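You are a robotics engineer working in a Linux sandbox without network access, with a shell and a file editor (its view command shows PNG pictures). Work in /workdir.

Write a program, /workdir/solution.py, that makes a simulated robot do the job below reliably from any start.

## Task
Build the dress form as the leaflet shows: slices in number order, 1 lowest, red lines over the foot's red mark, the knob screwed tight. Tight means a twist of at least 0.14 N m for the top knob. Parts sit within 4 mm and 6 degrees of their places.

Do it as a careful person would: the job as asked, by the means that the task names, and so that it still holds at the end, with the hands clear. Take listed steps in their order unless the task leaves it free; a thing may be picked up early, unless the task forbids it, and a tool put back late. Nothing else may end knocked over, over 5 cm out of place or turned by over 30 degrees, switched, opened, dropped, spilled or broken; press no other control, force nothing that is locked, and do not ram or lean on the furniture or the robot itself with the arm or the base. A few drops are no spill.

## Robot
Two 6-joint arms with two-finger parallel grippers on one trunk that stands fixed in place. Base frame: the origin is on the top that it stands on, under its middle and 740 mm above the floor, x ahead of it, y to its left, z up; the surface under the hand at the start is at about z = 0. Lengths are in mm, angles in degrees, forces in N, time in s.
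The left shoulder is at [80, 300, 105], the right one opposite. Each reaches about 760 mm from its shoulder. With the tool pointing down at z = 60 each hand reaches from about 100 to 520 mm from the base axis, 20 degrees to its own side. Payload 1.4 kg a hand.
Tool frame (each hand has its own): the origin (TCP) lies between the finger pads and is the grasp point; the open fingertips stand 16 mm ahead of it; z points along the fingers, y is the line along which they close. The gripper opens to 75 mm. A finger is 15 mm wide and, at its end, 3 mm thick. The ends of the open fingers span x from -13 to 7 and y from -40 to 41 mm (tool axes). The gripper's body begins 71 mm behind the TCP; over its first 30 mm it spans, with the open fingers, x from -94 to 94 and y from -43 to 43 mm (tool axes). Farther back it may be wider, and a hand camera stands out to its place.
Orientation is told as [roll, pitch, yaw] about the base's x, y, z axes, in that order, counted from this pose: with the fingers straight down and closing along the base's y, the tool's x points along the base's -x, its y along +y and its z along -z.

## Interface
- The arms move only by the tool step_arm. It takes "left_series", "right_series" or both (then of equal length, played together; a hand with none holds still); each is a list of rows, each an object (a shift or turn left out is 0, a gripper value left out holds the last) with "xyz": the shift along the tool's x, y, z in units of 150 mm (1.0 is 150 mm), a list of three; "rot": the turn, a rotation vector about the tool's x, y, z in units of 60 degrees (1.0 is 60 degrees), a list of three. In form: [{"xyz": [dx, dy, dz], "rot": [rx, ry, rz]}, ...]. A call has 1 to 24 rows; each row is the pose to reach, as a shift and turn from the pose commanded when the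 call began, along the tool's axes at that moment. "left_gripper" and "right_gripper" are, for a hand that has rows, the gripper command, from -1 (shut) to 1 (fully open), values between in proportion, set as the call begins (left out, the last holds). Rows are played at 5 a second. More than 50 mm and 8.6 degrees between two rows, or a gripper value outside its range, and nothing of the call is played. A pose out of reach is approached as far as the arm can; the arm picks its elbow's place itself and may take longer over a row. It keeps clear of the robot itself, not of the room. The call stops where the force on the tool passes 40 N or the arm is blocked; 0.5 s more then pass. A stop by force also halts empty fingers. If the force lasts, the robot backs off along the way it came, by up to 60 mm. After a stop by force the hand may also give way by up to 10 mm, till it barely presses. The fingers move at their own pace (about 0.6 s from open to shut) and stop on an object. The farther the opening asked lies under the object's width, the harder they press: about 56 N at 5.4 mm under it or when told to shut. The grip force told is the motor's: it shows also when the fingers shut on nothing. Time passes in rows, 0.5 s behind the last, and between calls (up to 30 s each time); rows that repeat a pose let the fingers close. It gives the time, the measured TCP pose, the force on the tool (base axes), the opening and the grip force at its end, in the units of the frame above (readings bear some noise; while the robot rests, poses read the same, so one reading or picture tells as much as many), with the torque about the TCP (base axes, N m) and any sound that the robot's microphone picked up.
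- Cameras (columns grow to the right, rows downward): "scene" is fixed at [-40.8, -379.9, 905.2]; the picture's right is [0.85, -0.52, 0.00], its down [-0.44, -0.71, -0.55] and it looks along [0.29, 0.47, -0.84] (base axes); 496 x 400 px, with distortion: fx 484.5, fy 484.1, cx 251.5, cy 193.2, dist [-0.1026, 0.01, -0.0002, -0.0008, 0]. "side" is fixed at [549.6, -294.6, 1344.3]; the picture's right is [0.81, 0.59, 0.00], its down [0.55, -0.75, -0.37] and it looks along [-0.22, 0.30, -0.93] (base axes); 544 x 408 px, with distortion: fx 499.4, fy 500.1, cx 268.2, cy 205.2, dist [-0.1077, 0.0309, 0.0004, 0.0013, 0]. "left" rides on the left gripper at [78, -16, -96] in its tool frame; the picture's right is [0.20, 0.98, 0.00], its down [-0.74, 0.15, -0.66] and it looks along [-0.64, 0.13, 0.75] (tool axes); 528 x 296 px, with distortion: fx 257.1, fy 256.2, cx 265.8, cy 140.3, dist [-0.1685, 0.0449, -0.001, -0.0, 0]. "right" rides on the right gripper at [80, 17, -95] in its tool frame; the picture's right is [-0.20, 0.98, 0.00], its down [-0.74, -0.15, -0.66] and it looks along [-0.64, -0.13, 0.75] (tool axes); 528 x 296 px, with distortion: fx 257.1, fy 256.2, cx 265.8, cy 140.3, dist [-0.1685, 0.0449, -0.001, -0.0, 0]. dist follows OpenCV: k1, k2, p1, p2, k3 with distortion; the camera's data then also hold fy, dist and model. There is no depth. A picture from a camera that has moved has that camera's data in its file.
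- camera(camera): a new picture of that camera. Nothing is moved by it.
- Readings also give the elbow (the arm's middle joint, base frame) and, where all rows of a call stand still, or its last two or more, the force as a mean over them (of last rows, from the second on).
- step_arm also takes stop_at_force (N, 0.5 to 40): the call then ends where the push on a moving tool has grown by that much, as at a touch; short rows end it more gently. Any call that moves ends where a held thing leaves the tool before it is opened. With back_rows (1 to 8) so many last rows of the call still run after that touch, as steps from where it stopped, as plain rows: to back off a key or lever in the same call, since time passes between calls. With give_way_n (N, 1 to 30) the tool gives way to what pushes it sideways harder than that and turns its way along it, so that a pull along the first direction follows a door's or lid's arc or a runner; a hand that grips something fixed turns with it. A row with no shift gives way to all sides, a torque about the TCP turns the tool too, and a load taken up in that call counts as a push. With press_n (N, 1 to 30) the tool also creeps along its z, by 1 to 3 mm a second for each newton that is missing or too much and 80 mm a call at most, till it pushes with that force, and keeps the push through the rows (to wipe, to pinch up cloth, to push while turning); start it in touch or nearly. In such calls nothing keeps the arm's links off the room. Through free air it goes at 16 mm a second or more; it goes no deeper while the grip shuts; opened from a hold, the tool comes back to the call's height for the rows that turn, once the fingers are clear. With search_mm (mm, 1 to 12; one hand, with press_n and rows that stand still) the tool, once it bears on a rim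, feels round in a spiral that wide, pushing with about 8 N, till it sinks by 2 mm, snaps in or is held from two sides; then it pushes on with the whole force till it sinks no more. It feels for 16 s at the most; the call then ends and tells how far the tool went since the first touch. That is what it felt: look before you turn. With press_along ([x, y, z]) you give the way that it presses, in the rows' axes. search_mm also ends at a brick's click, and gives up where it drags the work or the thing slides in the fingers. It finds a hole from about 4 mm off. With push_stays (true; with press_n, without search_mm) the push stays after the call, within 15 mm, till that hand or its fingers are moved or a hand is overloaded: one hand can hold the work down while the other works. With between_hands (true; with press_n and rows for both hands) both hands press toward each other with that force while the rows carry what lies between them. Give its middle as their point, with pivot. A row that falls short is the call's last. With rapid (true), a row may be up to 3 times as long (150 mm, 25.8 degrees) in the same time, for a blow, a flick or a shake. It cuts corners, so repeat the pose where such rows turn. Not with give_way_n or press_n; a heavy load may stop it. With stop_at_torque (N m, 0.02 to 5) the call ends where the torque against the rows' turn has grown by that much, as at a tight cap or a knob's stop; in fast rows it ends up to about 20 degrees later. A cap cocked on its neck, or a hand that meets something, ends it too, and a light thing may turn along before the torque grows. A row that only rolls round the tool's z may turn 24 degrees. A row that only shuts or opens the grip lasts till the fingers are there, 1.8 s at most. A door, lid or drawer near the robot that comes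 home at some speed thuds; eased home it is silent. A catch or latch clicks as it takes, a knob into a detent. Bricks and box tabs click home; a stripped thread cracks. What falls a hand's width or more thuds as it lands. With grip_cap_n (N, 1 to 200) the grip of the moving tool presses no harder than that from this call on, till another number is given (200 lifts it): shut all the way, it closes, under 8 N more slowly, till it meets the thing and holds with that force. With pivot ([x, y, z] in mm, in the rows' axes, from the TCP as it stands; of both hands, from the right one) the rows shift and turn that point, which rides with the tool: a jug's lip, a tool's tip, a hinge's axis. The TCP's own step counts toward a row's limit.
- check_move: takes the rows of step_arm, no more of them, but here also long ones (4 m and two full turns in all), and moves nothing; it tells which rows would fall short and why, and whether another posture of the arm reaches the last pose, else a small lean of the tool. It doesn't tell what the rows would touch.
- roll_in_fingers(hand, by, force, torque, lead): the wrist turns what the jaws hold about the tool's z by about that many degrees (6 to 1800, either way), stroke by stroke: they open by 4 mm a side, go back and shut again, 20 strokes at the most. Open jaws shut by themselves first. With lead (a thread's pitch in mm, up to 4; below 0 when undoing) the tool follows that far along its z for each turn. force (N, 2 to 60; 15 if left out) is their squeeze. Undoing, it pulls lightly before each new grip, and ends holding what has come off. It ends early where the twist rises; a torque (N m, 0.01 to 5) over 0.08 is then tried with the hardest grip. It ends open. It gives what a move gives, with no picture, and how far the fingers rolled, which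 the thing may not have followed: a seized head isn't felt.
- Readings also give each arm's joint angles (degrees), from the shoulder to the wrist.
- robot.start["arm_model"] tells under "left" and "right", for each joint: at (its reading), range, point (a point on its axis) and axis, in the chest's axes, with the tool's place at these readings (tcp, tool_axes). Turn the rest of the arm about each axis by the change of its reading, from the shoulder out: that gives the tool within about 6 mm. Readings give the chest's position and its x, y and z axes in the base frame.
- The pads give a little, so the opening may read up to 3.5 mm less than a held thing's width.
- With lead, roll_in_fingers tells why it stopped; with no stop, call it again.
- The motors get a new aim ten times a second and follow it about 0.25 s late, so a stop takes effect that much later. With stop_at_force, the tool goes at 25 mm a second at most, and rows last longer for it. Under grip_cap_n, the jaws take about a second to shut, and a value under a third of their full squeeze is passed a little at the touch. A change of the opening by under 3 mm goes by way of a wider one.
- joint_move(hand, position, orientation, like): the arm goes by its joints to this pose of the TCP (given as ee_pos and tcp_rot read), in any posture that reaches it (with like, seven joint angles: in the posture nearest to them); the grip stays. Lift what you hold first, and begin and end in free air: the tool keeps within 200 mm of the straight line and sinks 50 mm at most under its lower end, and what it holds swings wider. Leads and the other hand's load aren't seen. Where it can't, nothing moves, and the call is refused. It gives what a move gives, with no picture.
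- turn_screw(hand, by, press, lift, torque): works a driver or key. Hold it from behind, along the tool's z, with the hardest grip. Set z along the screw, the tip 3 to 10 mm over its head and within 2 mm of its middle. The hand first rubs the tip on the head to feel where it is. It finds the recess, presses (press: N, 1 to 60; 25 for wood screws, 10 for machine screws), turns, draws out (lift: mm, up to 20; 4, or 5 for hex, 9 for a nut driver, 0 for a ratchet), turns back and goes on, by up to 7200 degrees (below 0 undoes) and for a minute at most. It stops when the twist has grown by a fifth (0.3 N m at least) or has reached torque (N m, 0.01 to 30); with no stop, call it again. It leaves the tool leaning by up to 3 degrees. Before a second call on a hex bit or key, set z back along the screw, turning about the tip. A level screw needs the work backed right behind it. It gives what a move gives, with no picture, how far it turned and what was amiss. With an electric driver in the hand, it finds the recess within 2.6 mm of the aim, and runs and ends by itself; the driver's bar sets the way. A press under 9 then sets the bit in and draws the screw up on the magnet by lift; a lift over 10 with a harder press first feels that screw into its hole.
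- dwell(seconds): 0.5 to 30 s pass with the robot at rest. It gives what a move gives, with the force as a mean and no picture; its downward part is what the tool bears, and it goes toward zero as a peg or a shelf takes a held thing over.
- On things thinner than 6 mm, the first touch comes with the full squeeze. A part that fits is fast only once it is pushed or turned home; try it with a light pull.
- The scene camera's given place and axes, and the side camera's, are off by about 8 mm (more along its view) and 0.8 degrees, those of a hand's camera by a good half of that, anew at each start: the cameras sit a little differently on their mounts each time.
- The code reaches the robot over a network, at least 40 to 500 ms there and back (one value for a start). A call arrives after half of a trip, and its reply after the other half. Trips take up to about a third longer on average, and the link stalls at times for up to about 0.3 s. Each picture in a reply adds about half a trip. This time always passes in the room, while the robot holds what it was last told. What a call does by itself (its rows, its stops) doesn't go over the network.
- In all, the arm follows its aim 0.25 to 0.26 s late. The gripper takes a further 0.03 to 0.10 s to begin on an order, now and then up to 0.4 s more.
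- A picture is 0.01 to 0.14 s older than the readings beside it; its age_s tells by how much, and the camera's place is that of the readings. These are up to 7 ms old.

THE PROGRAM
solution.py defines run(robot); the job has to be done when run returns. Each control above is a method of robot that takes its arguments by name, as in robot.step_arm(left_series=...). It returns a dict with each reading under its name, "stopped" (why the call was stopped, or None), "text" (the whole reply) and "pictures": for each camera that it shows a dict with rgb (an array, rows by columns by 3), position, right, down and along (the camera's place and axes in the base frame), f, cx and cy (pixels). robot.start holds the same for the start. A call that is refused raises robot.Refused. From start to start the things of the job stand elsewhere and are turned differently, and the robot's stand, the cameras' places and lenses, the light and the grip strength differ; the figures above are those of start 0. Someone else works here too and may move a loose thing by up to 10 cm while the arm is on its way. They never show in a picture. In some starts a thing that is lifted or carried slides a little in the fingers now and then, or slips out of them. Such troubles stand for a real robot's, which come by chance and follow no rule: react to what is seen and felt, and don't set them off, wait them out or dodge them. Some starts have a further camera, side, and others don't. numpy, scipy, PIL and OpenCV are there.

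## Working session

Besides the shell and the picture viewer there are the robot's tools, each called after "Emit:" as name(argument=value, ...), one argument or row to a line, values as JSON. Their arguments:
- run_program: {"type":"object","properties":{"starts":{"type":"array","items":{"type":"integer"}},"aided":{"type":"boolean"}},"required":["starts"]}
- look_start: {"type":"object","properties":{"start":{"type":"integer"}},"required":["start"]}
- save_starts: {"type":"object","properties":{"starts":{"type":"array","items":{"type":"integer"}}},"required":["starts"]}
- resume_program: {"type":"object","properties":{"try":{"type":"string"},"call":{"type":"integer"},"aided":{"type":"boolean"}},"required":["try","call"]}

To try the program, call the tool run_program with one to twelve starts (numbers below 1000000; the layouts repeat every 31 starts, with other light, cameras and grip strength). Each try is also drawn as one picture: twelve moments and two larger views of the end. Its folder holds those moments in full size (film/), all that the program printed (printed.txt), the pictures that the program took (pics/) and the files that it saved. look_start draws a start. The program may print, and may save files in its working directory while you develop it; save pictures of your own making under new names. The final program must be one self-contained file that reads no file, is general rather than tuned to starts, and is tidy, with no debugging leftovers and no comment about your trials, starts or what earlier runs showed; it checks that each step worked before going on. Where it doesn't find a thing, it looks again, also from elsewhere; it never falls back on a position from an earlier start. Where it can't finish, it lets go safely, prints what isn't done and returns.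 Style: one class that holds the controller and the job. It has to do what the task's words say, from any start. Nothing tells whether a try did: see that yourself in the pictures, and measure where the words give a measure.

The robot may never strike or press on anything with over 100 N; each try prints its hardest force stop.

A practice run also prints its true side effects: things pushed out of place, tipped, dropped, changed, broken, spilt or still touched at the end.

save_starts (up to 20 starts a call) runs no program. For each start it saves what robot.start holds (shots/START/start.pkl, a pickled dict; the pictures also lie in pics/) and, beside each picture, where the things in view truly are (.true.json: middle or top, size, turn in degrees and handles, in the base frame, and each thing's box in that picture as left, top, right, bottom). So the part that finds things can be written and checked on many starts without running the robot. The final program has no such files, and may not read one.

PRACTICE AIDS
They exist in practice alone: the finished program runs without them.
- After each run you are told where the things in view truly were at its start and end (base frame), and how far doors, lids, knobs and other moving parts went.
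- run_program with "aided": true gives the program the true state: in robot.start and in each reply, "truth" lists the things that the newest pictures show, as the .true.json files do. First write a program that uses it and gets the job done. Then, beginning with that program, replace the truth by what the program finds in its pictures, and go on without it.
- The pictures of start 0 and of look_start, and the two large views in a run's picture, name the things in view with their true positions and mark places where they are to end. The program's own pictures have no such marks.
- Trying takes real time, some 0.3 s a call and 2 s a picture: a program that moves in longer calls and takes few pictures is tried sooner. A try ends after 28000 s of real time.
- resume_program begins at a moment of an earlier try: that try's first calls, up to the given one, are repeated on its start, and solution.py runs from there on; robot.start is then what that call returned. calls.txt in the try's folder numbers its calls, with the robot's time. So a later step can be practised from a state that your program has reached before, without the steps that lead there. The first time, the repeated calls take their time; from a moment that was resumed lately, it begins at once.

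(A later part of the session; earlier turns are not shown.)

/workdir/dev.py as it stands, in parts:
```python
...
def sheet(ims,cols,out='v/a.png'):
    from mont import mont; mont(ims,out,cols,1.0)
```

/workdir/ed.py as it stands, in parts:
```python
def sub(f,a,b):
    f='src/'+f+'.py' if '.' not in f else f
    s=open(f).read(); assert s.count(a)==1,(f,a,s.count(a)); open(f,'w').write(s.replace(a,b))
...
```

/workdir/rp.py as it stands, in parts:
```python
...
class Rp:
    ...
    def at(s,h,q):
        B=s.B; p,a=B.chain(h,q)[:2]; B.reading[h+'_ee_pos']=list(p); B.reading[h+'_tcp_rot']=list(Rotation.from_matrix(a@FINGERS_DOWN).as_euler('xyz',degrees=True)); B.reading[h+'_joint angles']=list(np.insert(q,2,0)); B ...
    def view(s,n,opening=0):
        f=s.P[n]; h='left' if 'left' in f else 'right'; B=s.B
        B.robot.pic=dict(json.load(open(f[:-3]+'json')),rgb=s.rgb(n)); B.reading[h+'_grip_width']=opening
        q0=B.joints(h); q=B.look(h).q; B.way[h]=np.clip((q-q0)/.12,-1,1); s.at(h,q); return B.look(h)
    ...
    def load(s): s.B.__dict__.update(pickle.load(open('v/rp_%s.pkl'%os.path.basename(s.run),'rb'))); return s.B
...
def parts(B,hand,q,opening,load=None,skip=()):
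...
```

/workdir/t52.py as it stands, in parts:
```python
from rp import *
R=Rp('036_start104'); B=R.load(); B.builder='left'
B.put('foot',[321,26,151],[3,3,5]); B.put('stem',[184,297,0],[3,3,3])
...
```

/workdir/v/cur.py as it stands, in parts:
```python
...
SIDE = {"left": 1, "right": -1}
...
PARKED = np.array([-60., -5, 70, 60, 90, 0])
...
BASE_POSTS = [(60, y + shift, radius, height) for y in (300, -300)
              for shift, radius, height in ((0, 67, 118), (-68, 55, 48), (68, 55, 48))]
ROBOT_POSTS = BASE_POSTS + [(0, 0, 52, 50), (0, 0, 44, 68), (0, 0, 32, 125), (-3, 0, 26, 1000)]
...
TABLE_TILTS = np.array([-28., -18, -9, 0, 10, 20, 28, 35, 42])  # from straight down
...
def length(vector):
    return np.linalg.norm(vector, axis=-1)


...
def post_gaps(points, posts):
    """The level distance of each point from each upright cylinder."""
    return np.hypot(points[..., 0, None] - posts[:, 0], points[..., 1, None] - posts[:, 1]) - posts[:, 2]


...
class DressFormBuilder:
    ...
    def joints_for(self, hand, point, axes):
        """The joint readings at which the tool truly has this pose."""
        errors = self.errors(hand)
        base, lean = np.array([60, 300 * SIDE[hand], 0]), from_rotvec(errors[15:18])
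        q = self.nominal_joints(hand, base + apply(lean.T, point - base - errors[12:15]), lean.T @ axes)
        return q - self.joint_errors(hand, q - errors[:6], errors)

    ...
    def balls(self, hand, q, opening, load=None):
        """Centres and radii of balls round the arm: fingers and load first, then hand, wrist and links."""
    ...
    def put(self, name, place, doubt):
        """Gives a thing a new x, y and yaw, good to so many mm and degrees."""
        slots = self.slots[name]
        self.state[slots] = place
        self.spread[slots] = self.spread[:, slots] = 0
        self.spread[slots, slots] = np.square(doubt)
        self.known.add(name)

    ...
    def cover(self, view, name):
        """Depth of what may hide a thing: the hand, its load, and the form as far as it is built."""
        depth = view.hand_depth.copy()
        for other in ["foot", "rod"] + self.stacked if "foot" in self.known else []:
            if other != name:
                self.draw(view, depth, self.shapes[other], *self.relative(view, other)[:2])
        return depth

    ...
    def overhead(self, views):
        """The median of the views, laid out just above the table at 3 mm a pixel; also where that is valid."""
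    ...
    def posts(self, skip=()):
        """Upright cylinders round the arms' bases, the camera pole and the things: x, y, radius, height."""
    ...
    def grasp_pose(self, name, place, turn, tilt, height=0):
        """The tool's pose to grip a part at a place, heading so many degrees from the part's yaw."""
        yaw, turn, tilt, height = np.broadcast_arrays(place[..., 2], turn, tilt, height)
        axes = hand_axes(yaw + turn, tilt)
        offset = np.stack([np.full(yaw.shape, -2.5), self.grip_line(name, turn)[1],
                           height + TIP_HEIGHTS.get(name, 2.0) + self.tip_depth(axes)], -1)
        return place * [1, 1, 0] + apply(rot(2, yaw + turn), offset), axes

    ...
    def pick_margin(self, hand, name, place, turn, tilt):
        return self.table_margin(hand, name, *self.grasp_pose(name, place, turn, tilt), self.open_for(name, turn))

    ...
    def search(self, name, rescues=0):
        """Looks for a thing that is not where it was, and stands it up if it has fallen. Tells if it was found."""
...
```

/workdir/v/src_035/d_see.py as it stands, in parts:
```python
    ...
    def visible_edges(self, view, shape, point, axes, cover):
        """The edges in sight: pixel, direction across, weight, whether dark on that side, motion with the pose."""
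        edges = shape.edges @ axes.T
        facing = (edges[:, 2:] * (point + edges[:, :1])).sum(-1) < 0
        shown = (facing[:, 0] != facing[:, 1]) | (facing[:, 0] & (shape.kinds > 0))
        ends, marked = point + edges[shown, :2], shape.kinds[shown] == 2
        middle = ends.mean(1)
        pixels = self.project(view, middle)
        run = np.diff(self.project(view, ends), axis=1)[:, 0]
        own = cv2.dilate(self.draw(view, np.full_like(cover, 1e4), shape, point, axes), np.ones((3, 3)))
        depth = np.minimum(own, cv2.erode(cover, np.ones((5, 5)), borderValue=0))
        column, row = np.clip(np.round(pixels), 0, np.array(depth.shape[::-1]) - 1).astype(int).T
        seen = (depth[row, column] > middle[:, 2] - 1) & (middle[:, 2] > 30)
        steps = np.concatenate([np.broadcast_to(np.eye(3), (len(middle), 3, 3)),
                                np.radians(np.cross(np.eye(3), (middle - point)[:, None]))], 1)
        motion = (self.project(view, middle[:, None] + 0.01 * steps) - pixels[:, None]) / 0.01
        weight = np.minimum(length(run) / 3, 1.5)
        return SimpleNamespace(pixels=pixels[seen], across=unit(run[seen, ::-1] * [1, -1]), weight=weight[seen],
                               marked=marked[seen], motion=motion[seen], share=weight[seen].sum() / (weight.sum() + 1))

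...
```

View /workdir/v/a.png

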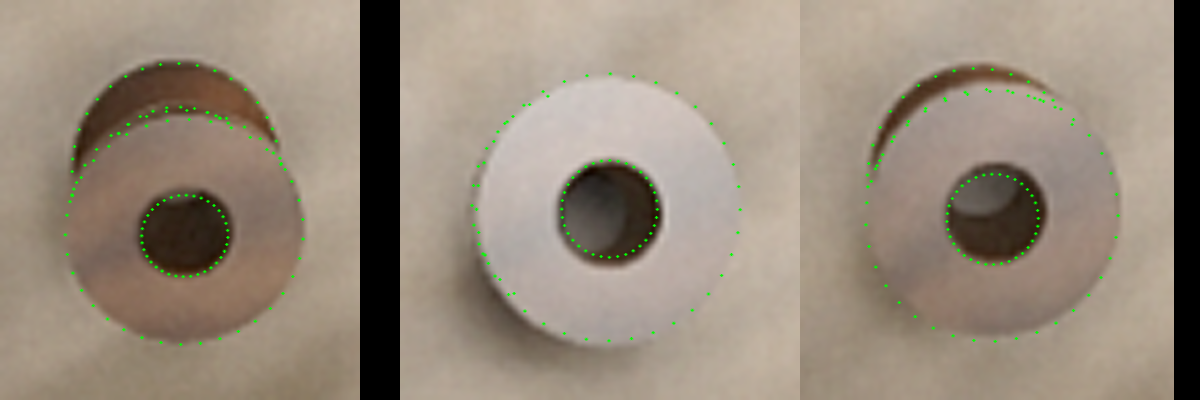

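Emit:
run_program(
  starts=[104,105],
  aided=true,
)

```text
start 104: the program ran to its end; ended at 212 s after 708 calls; force stops 0; side effects: none; picture: runs/039_start104/film.png
truly, at the start (base frame, mm): dress form foot middle [319.0, 25.0, 125.0], turned -86.0 degrees; turned stem middle [230.0, 327.0, 16.0], turned -49.0 degrees; hem plate middle [464.0, 248.0, 5.0], turned 27.0 degrees; number one slice middle [487.0, -215.0, 9.0], turned 56.0 degrees; number two slice middle [378.0, 285.0, 9.0], turned -99.0 degrees; number three slice middle [157.0, 173.0, 9.0], turned 107.0 degrees; number four slice middle [249.0, 222.0, 9.0], turned -175.0 degrees; number five slice middle [271.0, -207.0, 9.0], turned 21.0 degrees; number six slice middle [183.0, -60.0, 9.0], turned -38.0 degrees; number seven slice middle [143.0, -176.0, 9.0], turned 78.0 degrees; number eight slice middle [325.0, 141.0, 9.0], turned 171.0 degrees; number nine slice middle [457.0, 59.0, 9.0], turned -145.0 degrees; pale neck middle [306.0, -144.0, 9.0], turned 84.0 degrees; brass collar middle [429.0, -48.0, 5.0], turned 127.0 degrees; top knob middle [285.0, -67.0, 14.0], turned -143.0 degrees; peg rail middle [330.0, -326.0, 22.0], turned 0.0 degrees
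truly, at the end (base frame, mm): dress form foot middle [319.0, 25.0, 125.0], turned -86.0 degrees; turned stem middle [230.0, 327.0, 16.0], turned -49.0 degrees; hem plate middle [464.0, 248.0, 5.0], turned 27.0 degrees; number one slice middle [487.0, -215.0, 9.0], turned 56.0 degrees; number two slice middle [378.0, 285.0, 9.0], turned -99.0 degrees; number three slice middle [157.0, 173.0, 9.0], turned 107.0 degrees; number four slice middle [249.0, 222.0, 9.0], turned -175.0 degrees; number five slice middle [271.0, -207.0, 9.0], turned 21.0 degrees; number six slice middle [183.0, -60.0, 9.0], turned -38.0 degrees; number seven slice middle [143.0, -176.0, 9.0], turned 78.0 degrees; number eight slice middle [325.0, 141.0, 9.0], turned 171.0 degrees; number nine slice middle [457.0, 59.0, 9.0], turned -145.0 degrees; pale neck middle [306.0, -144.0, 9.0], turned 84.0 degrees; brass collar middle [429.0, -48.0, 5.0], turned 127.0 degrees; top knob middle [285.0, -67.0, 14.0], turned -143.0 degrees; folded yellow t-shirt middle [316.0, 501.0, 30.0], turned -89.0 degrees
every row is in reach
every row is in reach
left hand would fall short: row 23 (row 23: the arm would meet the robot's body; short by 13.0 mm and 0.0 degrees; no clear posture reaches the last pose from here; it does with the tool turned by [-28.0, 8.0, 5.0] degrees about the base axes)
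right hand would fall short: row 22, 23 (row 22: the arm would meet the robot's body; short by 13.0 mm and 0.0 degrees; no clear posture reaches the last pose from here; it does with the tool turned by [10.0, 26.0, -11.0] degrees about the base axes)
right hand would fall short: row 6, 7, 8, 9, 10, 11, 12, 13, 14, 15, 16, 17, 18, 19, 20, 21, 22, 23 (row 6: the arm would meet the robot's body; short by 66.0 mm and 13.0 degrees; no clear posture reaches the last pose from here; it does with the tool turned by [-8.0, -12.0, -2.0] degrees about the base axes)
right hand would fall short: row 6, 7, 8, 9, 10, 11, 12, 13, 14, 15, 16, 17, 18, 19, 20, 21, 22, 23 (row 6: the arm would meet the robot's body; short by 73.0 mm and 18.0 degrees; another posture of the arm reaches the last pose)

start 105: the program ran to its end; ended at 83 s after 708 calls; force stops 0; side effects: none; picture: runs/039_start105/film.png
truly, at the start (base frame, mm): dress form foot middle [119.0, 153.0, 125.0], turned -162.0 degrees; turned stem middle [350.0, 252.0, 16.0], turned 133.0 degrees; hem plate middle [483.0, 495.0, 5.0], turned 11.0 degrees; number one slice middle [283.0, 58.0, 9.0], turned -3.0 degrees; number two slice middle [175.0, 329.0, 9.0], turned -82.0 degrees; number three slice middle [359.0, 531.0, 9.0], turned 139.0 degrees; number four slice middle [173.0, 424.0, 9.0], turned -174.0 degrees; number five slice middle [370.0, 402.0, 9.0], turned -114.0 degrees; number six slice middle [131.0, -41.0, 9.0], turned 30.0 degrees; number seven slice middle [361.0, -31.0, 9.0], turned 171.0 degrees; number eight slice middle [415.0, 64.0, 9.0], turned 80.0 degrees; number nine slice middle [430.0, 193.0, 9.0], turned -107.0 degrees; pale neck middle [255.0, 279.0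, 9.0], turned -39.0 degrees; brass collar middle [448.0, -49.0, 5.0], turned -7.0 degrees; top knob middle [272.0, 221.0, 14.0], turned -150.0 degrees; peg rail middle [330.0, -262.0, 22.0], turned 0.0 degrees
truly, at the end (base frame, mm): dress form foot middle [119.0, 153.0, 125.0], turned -162.0 degrees; turned stem middle [350.0, 252.0, 16.0], turned 133.0 degrees; hem plate middle [483.0, 495.0, 5.0], turned 11.0 degrees; number one slice middle [283.0, 58.0, 9.0], turned -3.0 degrees; number two slice middle [175.0, 329.0, 9.0], turned -82.0 degrees; number three slice middle [359.0, 531.0, 9.0], turned 139.0 degrees; number four slice middle [173.0, 424.0, 9.0], turned -174.0 degrees; number five slice middle [370.0, 402.0, 9.0], turned -114.0 degrees; number six slice middle [131.0, -41.0, 9.0], turned 30.0 degrees; number seven slice middle [361.0, -31.0, 9.0], turned 171.0 degrees; number eight slice middle [415.0, 64.0, 9.0], turned 80.0 degrees; number nine slice middle [430.0, 193.0, 9.0], turned -107.0 degrees; pale neck middle [255.0, 279.0, 9.0], turned -39.0 degrees; brass collar middle [448.0, -49.0, 5.0], turned -7.0 degrees; top knob middle [272.0, 221.0, 14.0], turned -150.0 degrees; stepped cheek middle [305.0, -615.0, 84.0], turned -90.0 degrees
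every row is in reach
every row is in reach
left hand would fall short: row 22, 23 (row 22: the arm would meet the robot's body; short by 4.0 mm and 0.0 degrees; no clear posture reaches the last pose from here; it does with the tool turned by [-28.0, 8.0, 5.0] degrees about the base axes)
right hand would fall short: row 22, 23 (row 22: the arm would meet the robot's body; short by 13.0 mm and 0.0 degrees; no clear posture reaches the last pose from here; it does with the tool turned by [10.0, 26.0, -11.0] degrees about the base axes)
right hand would fall short: row 6, 7, 8, 9, 10, 11, 12, 13, 14, 15, 16, 17, 18, 19, 20, 21, 22, 23 (row 6: the arm would meet the robot's body; short by 66.0 mm and 13.0 degrees; no clear posture reaches the last pose from here; it does with the tool turned by [-8.0, -12.0, -2.0] degrees about the base axes)
right hand would fall short: row 6, 7, 8, 9, 10, 11, 12, 13, 14, 15, 16, 17, 18, 19, 20, 21, 22, 23 (row 6: the arm would meet the robot's body; short by 73.0 mm and 18.0 degrees; another posture of the arm reaches the last pose)
```

```bash
cd /workdir && cat > t53.py <<'E'
from rp import *
import re
D=[]
for st in (104,105):
    B=Rp('036_start%d'%st).load()
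    for h,path,t in pickle.load(open('runs/039_start%d/probe.pkl'%st,'rb')):
        if t.startswith('every'): D.append((st,h,path,None,0)); continue
        m=re.search(r"\(row (\d+): (.*?); short by ([\d.]+) mm",t)
        if not m or 'body' not in m.group(2): print(t[:150]); continue
        D.append((st,h,path,int(m.group(1))-1,float(m.group(3))))
pickle.dump(D,open('v/probe.pkl','wb'))
print(len(D),sum(d[3] is None for d in D),sum(d[3] is not None and d[3]<=5 for d in D))
for st in (104,105):
    B=Rp('036_start%d'%st).load()
    for nominal in (0,1):
        if nominal: B.state[:]=0
        def selfgap(h,q):
            c,r=B.balls(h,q,75); posts=np.array(ROBOT_POSTS)
            tp=np.hypot(np.maximum(post_gaps(c,posts),0),np.maximum(c[...,None,2]-posts[:,3],0))-r[:,None]; tp[-9:,:len(BASE_POSTS)]=np.inf
            ts=(length(c[:-9,None]-c[None,-5:])-r[-5:]).min(-1)-r[:-9]-5
            return (tp.min(),tp.min(1).argmin(),1) if tp.min()<ts.min() else (ts.min(),ts.argmin(),0)
        for h in SIDE:
            G=np.array([selfgap(h,p[k]) for s,hh,p,k,sh in D if s==st and hh==h and k is not None and k>5])
            print(st,h,'nominal' if nominal else 'true','first bad row gap',np.percentile(G[:,0],[5,25,50,75,95,100]),len(G))
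            if nominal and st==104:
                for b in np.unique(G[:,1]):
                    for kind in (0,1):
                        g=G[(G[:,1]==b)&(G[:,2]==kind),0]
                        if len(g)>2: print('    ball',b,'post' if kind else 'self',len(g),np.percentile(g,[0,25,50,75,100]))
E
python3 t53.py
```

```text
left hand would fall short: row 5, 6, 7, 8, 9, 10, 11, 12, 13, 14, 15, 16, 17, 18, 19, 20, 21, 22, 23 (row 5: joint 6 at its end (1 is at the shoulder
left hand would fall short: row 6, 7, 8, 9, 10, 11, 12, 13, 14, 15, 16, 17, 18, 19, 20, 21, 22, 23 (row 6: joint 6 at its end (1 is at the shoulder); 
left hand would fall short: row 6, 7, 8, 9, 10, 11, 12, 13, 14, 15, 16, 17, 18, 19, 20, 21, 22, 23 (row 6: joint 6 at its end (1 is at the shoulder); 
left hand would fall short: row 6, 7, 8, 9, 10, 11, 12, 13, 14, 15, 16, 17, 18, 19, 20, 21, 22, 23 (row 6: joint 6 at its end (1 is at the shoulder); 
left hand would fall short: row 6, 7, 8, 9, 10, 11, 12, 13, 14, 15, 16, 17, 18, 19, 20, 21, 22, 23 (row 6: joint 6 at its end (1 is at the shoulder); 
left hand would fall short: row 5, 6, 7, 8, 9, 10, 11, 12, 13, 14, 15, 16, 17, 18, 19, 20, 21, 22, 23 (row 5: joint 6 at its end (1 is at the shoulder
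left hand would fall short: row 6, 7, 8, 9, 10, 11, 12, 13, 14, 15, 16, 17, 18, 19, 20, 21, 22, 23 (row 6: joint 6 at its end (1 is at the shoulder); 
left hand would fall short: row 6, 7, 8, 9, 10, 11, 12, 13, 14, 15, 16, 17, 18, 19, 20, 21, 22, 23 (row 6: joint 6 at its end (1 is at the shoulder); 
left hand would fall short: row 6, 7, 8, 9, 10, 11, 12, 13, 14, 15, 16, 17, 18, 19, 20, 21 (row 6: joint 6 at its end (1 is at the shoulder); short by
left hand would fall short: row 6, 7, 8, 9, 10, 11, 12, 13, 14, 15, 16, 17, 18, 19, 20, 21, 22, 23 (row 6: joint 6 at its end (1 is at the shoulder); 
right hand would fall short: row 6, 7, 8, 9, 10, 11, 12, 13, 14, 15, 16, 17, 18, 19, 20 (row 6: joint 6 at its end (1 is at the shoulder); short by 42
right hand would fall short: row 6, 7, 8, 9, 10, 11, 12, 13, 14, 15, 16, 17, 18, 19, 20, 21, 22, 23 (row 6: joint 6 at its end (1 is at the shoulder);
left hand would fall short: row 5, 6, 7, 8, 9, 10, 11, 12, 13, 14, 15, 16, 17, 18, 19, 20, 21, 22, 23 (row 5: joint 6 at its end (1 is at the shoulder
left hand would fall short: row 6, 7, 8, 9, 10, 11, 12, 13, 14, 15, 16, 17, 18, 19, 20, 21, 22, 23 (row 6: joint 6 at its end (1 is at the shoulder); 
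left hand would fall short: row 6, 7, 8, 9, 10, 11, 12, 13, 14, 15, 16, 17, 18, 19, 20, 21, 22, 23 (row 6: joint 6 at its end (1 is at the shoulder); 
left hand would fall short: row 6, 7, 8, 9, 10, 11, 12, 13, 14, 15, 16, 17, 18, 19, 20, 21, 22, 23 (row 6: joint 6 at its end (1 is at the shoulder); 
left hand would fall short: row 6, 7, 8, 9, 10, 11, 12, 13, 14, 15, 16, 17, 18, 19, 20, 21, 22, 23 (row 6: joint 6 at its end (1 is at the shoulder); 
left hand would fall short: row 5, 6, 7, 8, 9, 10, 11, 12, 13, 14, 15, 16, 17, 18, 19, 20, 21, 22, 23 (row 5: joint 6 at its end (1 is at the shoulder
left hand would fall short: row 6, 7, 8, 9, 10, 11, 12, 13, 14, 15, 16, 17, 18, 19, 20, 21, 22, 23 (row 6: joint 6 at its end (1 is at the shoulder); 
left hand would fall short: row 6, 7, 8, 9, 10, 11, 12, 13, 14, 15, 16, 17, 18, 19, 20, 21, 22, 23 (row 6: joint 6 at its end (1 is at the shoulder); 
left hand would fall short: row 6, 7, 8, 9, 10, 11, 12, 13, 14, 15, 16, 17, 18, 19, 20, 21 (row 6: joint 6 at its end (1 is at the shoulder); short by
left hand would fall short: row 6, 7, 8, 9, 10, 11, 12, 13, 14, 15, 16, 17, 18, 19, 20, 21, 22, 23 (row 6: joint 6 at its end (1 is at the shoulder); 
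right hand would fall short: row 6, 7, 8, 9, 10, 11, 12, 13, 14, 15, 16, 17, 18, 19, 20 (row 6: joint 6 at its end (1 is at the shoulder); short by 42
right hand would fall short: row 6, 7, 8, 9, 10, 11, 12, 13, 14, 15, 16, 17, 18, 19, 20, 21, 22, 23 (row 6: joint 6 at its end (1 is at the shoulder);
1376 608 118
104 left true first bad row gap [-22.   -15.96 -10.13  -6.16   1.06  14.76] 161
104 right true first bad row gap [-20.   -16.17  -9.71  -4.87   2.39  11.69] 165
104 left nominal first bad row gap [-20.   -13.42  -9.16  -4.42   1.47  15.33] 161
    ball 1.0 post 3 [2.85 5.52 8.2  8.24 8.29]
    ball 6.0 post 6 [-9.   -9.   -8.84 -8.54 -7.6 ]
    ball 8.0 post 3 [-10.22  -8.22  -6.22  -4.78  -3.34]
    ball 10.0 post 22 [-12.79 -10.07  -9.18  -7.5   -0.91]
    ball 11.0 post 6 [-14.68  -6.52  -6.32  -6.13  -5.07]
    ball 13.0 post 3 [-3.   -2.78 -2.55 -0.39  1.77]
    ball 15.0 post 5 [-4. -4. -4. -4. -4.]
    ball 21.0 post 9 [-13.   -11.13 -10.67  -5.72  -1.5 ]
    ball 22.0 post 6 [-11.55  -9.74  -9.05  -7.22   1.12]
    ball 23.0 post 12 [-13.11  -8.21  -5.42  -2.46   0.93]
    ball 24.0 post 3 [-6.57 -5.19 -3.81 -2.23 -0.64]
    ball 30.0 self 21 [-26.34 -17.59 -11.63  -7.14   1.97]
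    ball 30.0 post 37 [-20.   -20.   -17.1  -13.39  -0.79]
    ball 33.0 post 3 [-17.59 -15.97 -14.35 -12.14  -9.94]
104 right nominal first bad row gap [-20.   -15.72  -9.2   -4.69   3.02  10.71] 165
    ball 4.0 post 5 [-6. -6. -6. -6. -6.]
    ball 6.0 post 4 [-9.   -9.   -8.64 -7.96 -6.98]
    ball 8.0 post 6 [-11.01  -9.16  -8.72  -4.43   1.44]
    ball 10.0 post 12 [-15.73  -9.93  -5.9   -2.31   7.71]
    ball 11.0 post 6 [-7.8  -5.7  -1.13  3.88  4.67]
    ball 12.0 post 5 [-5.96 -1.71  2.31  3.72  5.22]
    ball 17.0 post 3 [-6.   -6.   -6.   -5.73 -5.46]
    ball 19.0 post 7 [-9.   -9.   -9.   -6.63 -1.45]
    ball 21.0 post 12 [-13.   -12.22  -9.93  -5.    -1.53]
    ball 22.0 post 3 [-4.69 -4.45 -4.21 -3.66 -3.12]
    ball 23.0 post 10 [-16.    -7.69  -5.78  -3.46  -1.53]
    ball 24.0 post 4 [-13.71 -10.8   -9.78  -9.39  -8.35]
    ball 25.0 post 5 [-9.47 -5.25 -4.42  0.63  2.24]
    ball 30.0 self 21 [-28.48 -16.43 -14.71 -12.59  10.71]
    ball 30.0 post 47 [-20.   -20.   -17.31 -13.1   -2.73]
105 left true first bad row gap [-21.82 -17.5  -11.46  -6.27   2.03  11.78] 161
105 right true first bad row gap [-24.11 -19.97 -10.77  -2.41   9.29  33.52] 163
105 left nominal first bad row gap [-20.   -13.93  -9.16  -4.42   1.47  15.33] 161
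105 right nominal first bad row gap [-20.   -15.65  -9.3   -5.2    2.73  10.71] 163
```

```bash
cd /workdir && cat > t54.py <<'E'
from rp import *
R=Rp('036_start104'); B=R.load(); B.builder='left'; R.at('left',PARKED.copy())
B.put('foot',[321,26,151],[3,3,5]); B.put('stem',[182,298.5,0],[3,3,3])
pl=B.state[B.slots['stem']]
for turn in range(0,360,15):
    m=B.pick_margin('left','stem',pl,turn,TABLE_TILTS)
    if m.max()>-60:
        k=m.argmax(); p,a=B.grasp_pose('stem',pl,turn,TABLE_TILTS[k]); print(turn,m.round(),parts(B,'left',B.joints_for('left',p,a),50,skip=['stem']))
ims=[]
for st in (104,105):
    R=Rp('036_start%d'%st); B=R.load(); V=[R.view(n) for n in R.N[:24]]
    col,valid,grid=B.overhead(V); im=(255*col[...,::-1]**.7).astype(np.uint8)
    H=(B.room<0).sum(-1)*8; Hh=cv2.resize(np.float32(H.T),im.shape[1::-1],interpolation=cv2.INTER_NEAREST)
    im[Hh>0]=im[Hh>0]*.6+np.array([100,0,0]); im[Hh>60]=im[Hh>60]*.6+np.array([0,0,100])
    im=cv2.resize(im,None,fx=2,fy=2)
    for x,y,r,z in B.posts(): cv2.circle(im,(int((x+96)/1.5),int((y+600)/1.5)),int(r/1.5),(0,255,0),1)
    ims.append(im[::-1])
sheet(ims,2)
E
python3 t54.py
```

```text
0 [ -10.  -23.  -31.  -38.  -42.  -40.  -45.  -45. -194.] table 7 post 22(b22,[236. 223.  25.  17.]) room -8(b2) self -10(b30) out 191 slack 410
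15 [ -10.  -11.  -12.  -14.  -20.  -20.  -20.  -20. -129.] table 7 post 28(b22,[236. 223.  25.  17.]) room -10(b4) self 0(b30) out 189 slack 408
30 [ -13.  -13.  -12.  -13.  -12.  -12.  -16.  -19. -115.] table 6 post -6(b30,[ 60. 300.  67. 118.]) room -12(b6) self 21(b30) out 87 slack 419
45 [ -13.  -13.  -12.  -13.  -12.  -12.  -14.  -19. -116.] table 6 post 9(b33,[ 60. 300.  67. 118.]) room -12(b6) self 41(b33) out 86 slack 419
60 [ -14.  -13.  -13.  -13.  -12.  -12.  -13.  -13. -130.] table 6 post 6(b10,[ 60. 300.  67. 118.]) room -12(b6) self 38(b33) out 83 slack 419
75 [ -14.  -13.  -13.  -13.  -12.  -12.  -13. -121. -144.] table 6 post 3(b10,[ 60. 300.  67. 118.]) room -12(b6) self 37(b33) out 80 slack 420
90 [ -14.  -13.  -13.  -13.  -11.  -10. -118. -139. -157.] table 7 post 4(b11,[ 60. 300.  67. 118.]) room -10(b5) self 33(b36) out 79 slack 420
105 [ -14.  -13.  -13.  -13.  -10. -115. -139. -156. -170.] table 6 post 1(b11,[ 60. 300.  67. 118.]) room -10(b5) self 31(b39) out 74 slack 421
120 [ -14.  -13.  -13.  -13. -109. -140. -159. -172. -182.] table 6 post -11(b39,[ 60. 300.  67. 118.]) room -13(b7) self 26(b39) out 62 slack 408
135 [ -19.  -19.  -19.  -19. -139. -164. -177. -187. -194.] table 7 post -19(b36,[ 60. 300.  67. 118.]) room -14(b22) self 12(b42) out 49 slack 355
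150 [-102.  -34. -109. -140. -169. -186. -195. -201. -206.] table 6 post -34(b41,[ 60. 300.  67. 118.]) room -13(b20) self -1(b42) out 18 slack 372
210 [ -35.  -32.  -22. -133. -163. -181. -191. -198. -203.] table 6 post -22(b41,[ 60. 300.  67. 118.]) room -13(b20) self 8(b37) out 29 slack 383
225 [ -19.  -19.  -19.  -19. -133. -159. -174. -184. -192.] table 7 post -19(b34,[ 60. 300.  67. 118.]) room -14(b22) self 14(b42) out 54 slack 350
240 [ -13.  -13.  -13.  -13. -103. -135. -155. -169. -180.] table 6 post -10(b37,[ 60. 300.  67. 118.]) room -13(b19) self 28(b37) out 64 slack 401
255 [ -13.  -13.  -12.  -13.  -12. -110. -135. -153. -167.] table 6 post 1(b24,[ 60. 300.  67. 118.]) room -12(b19) self 33(b37) out 75 slack 416
270 [ -11.  -13.  -12.  -13.  -12.  -12. -113. -136. -155.] table 7 post 9(b23,[ 60. 300.  67. 118.]) room -11(b19) self 27(b30) out 127 slack 381
285 [  -9.  -10.  -10.  -12.  -12.  -12.  -13. -117. -141.] table 7 post 20(b23,[ 60. 300.  67. 118.]) room -9(b17) self 14(b30) out 146 slack 390
300 [  -7.   -7.   -6.   -7.   -9.  -11.  -13.  -13. -127.] table 6 post 15(b30,[ 60. 300.  67. 118.]) room -6(b15) self 12(b30) out 123 slack 411
315 [  -9.  -12.   -9.   -6.  -16.  -10.  -15.  -19. -113.] table 6 post -6(b30,[ 60. 300.  67. 118.]) room -1(b19) self -2(b30) out 110 slack 420
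330 [ -16.  -25.  -28.  -29.  -24.  -20.  -20.  -20. -117.] table 7 post 21(b25,[247. 224.  25.  17.]) room 1(b0) self -16(b30) out 184 slack 409
345 [ -16.  -30.  -38.  -47.  -50.  -45.  -49.  -43. -132.] table 7 post 20(b22,[236. 223.  25.  17.]) room -7(b0) self -16(b30) out 189 slack 411
```

View /workdir/v/a.png

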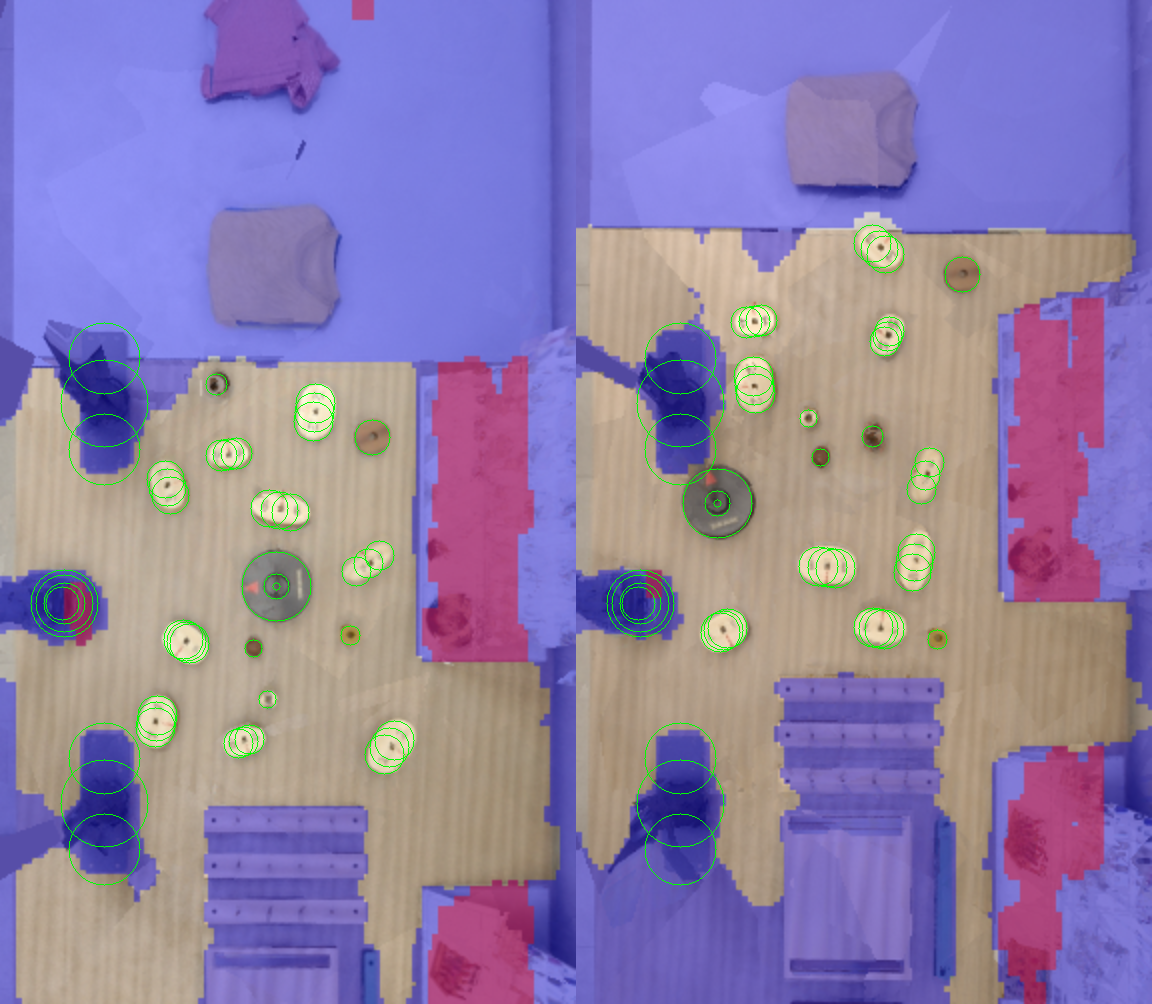

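```bash
cd /workdir && cat ed.py; cat t10.py; cat > e1.py <<'E'
from ed import *
sub('src/d_see.py','''        depth = np.minimum(own, cv2.erode(cover, np.ones((5, 5)), borderValue=0))
        column, row = np.clip(np.round(pixels), 0, np.array(depth.shape[::-1]) - 1).astype(int).T
        seen = (depth[row, column] > middle[:, 2] - 1) & (middle[:, 2] > 30)
''','''        cover = cv2.erode(cover, np.ones((5, 5)), borderValue=0)
        column, row = np.clip(np.round(pixels), 0, np.array(cover.shape[::-1]) - 1).astype(int).T
        covered = (cover[row, column] < middle[:, 2] - 1) | (middle[:, 2] < 30)
        seen = ~covered & (own[row, column] > middle[:, 2] - 1)
''')
sub('src/d_see.py','''marked=marked[seen], motion=motion[seen], share=weight[seen].sum() / (weight.sum() + 1))''',
'''marked=marked[seen], motion=motion[seen], share=weight @ seen / (weight @ (seen | covered) + 1))''')
E
python3 e1.py; awk 'length>120' src/*.py
```

```text
def sub(f,a,b):
    f='src/'+f+'.py' if '.' not in f else f
    s=open(f).read(); assert s.count(a)==1,(f,a,s.count(a)); open(f,'w').write(s.replace(a,b))
def method(f,name,text):
    "replace a whole method"
    import re
    f='src/'+f+'.py'; s=open(f).read(); m=re.search(r'(    @staticmethod\n)?    def %s\('%name,s); assert m,name
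    n=re.search(r'\n\n(?=    @|    def |    # ---|\ndef )',s[m.end():]); j=m.end()+n.start()+1 if n else len(s)
    text=text.strip('\n')
    open(f,'w').write(s[:m.start()]+(text+'\n'+s[j:] if text else s[j+1:]))
from dev import *
def synth(i):
    B=builder(i); T=tplaces(i)
    for n in T: B.put(n,T[n],[.5,.5,.5])
    B.spread[:84,:84]*=0.01
    X,Y=np.meshgrid(*[ROOM_CORNER[k]+np.arange(0,ROOM_SIZE[k],8)+4 for k in(0,1)],indexing='ij'); P=np.array([T[n][:2] for n in T])
    x0=max(500,T['foot'][0]+60,max(T[n][0]+25 for n in T )+25); yc=np.mean([P[:,1].min(),P[:,1].max()])
    H=np.full(X.shape,-100.); leaf=(X>x0)&(abs(Y-yc-40)<200)&(length(np.dstack([X,Y])[:,:,None]-P).min(-1)>35); H[leaf]=np.clip((X[leaf]-x0+12)*1.9,45,266)
    H[(Y<P[:,1].min()-60)&(X>200)|(Y>P[:,1].max()+70)|(X<95)&(abs(abs(Y)-300)<100)]=45
    B.table=ndimage.distance_transform_edt(H<0)*8; B.set_room(H); B.first_places=P
    return B,T
if __name__=='__main__':
  for i in map(int,sys.argv[1:]):
    B,T=synth(i); t=time.time(); out=''
    for k in range(6):
        h,f=B.plan_foot(); B.builder=h; m=f-B.state[B.slots['foot']]
        if length(m[:2])<10 and abs(wrap(m[2]))<8: break
        try: hh,tu,ti,w=B.plan_foot_stroke(f)
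        except Trouble: out+=' NOGRIP'; break
        B.put('foot',B.state[B.slots['foot']]+w[-1,:3],[.5]*3); out+=' [%s %d %d%s]'%(hh[0],length(w[-1,:2]),w[-1,2],'s' if w[0,2] else '')
    out+=' arc %d'%len(B.knob_arc()[0])
    if os.environ.get('FOOT'): print(i,h[0],'r %d'%length(f[:2]-[60,300*SIDE[h]]),out,flush=True); continue
    for n in PARTS:
        if n not in T: out+=' ?'; B.stacked.append(n); continue
        for k in range(4):
            g=B.plan_grasp(n)
            if g: out+=' %d'%g[1]; break
            PL,W=B.waiting_places(n)
            try: rm,hh,tu,ti=B.plan_move(n,PL,W); sf=0
            except Trouble: out+=' [%s FAIL]'%n; break
            room=B.pick_margin(hh,n,PL,tu,ti); k=np.argmax(W+np.minimum(room,10)-40*(room<2)); pl=PL[k]; B.dev_room=min(room[k],B.pick_margin(hh,n,B.state[B.slots[n]],tu,ti))
            B.put(n,pl,[.5]*3); out+=" "+hh[0].upper()+("s%d t%d"%(sf,ti) if sf else "")+('/%d'%tu if n in SLICES and tu%180 else '')+('(%.0f)'%B.dev_room if B.dev_room<4 else '')+'>'
        B.stacked.append(n)
    print(i,h[0],'r %d moved %d turned %d'%(length(f[:2]-[60,300*SIDE[h]]),length(f[:2]-T['foot'][:2]),wrap(f[2]-T['foot'][2])),out,'%.0fs'%(time.time()-t),flush=True)
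                               marked=marked[seen], motion=motion[seen], share=weight @ seen / (weight @ (seen | covered) + 1))
```

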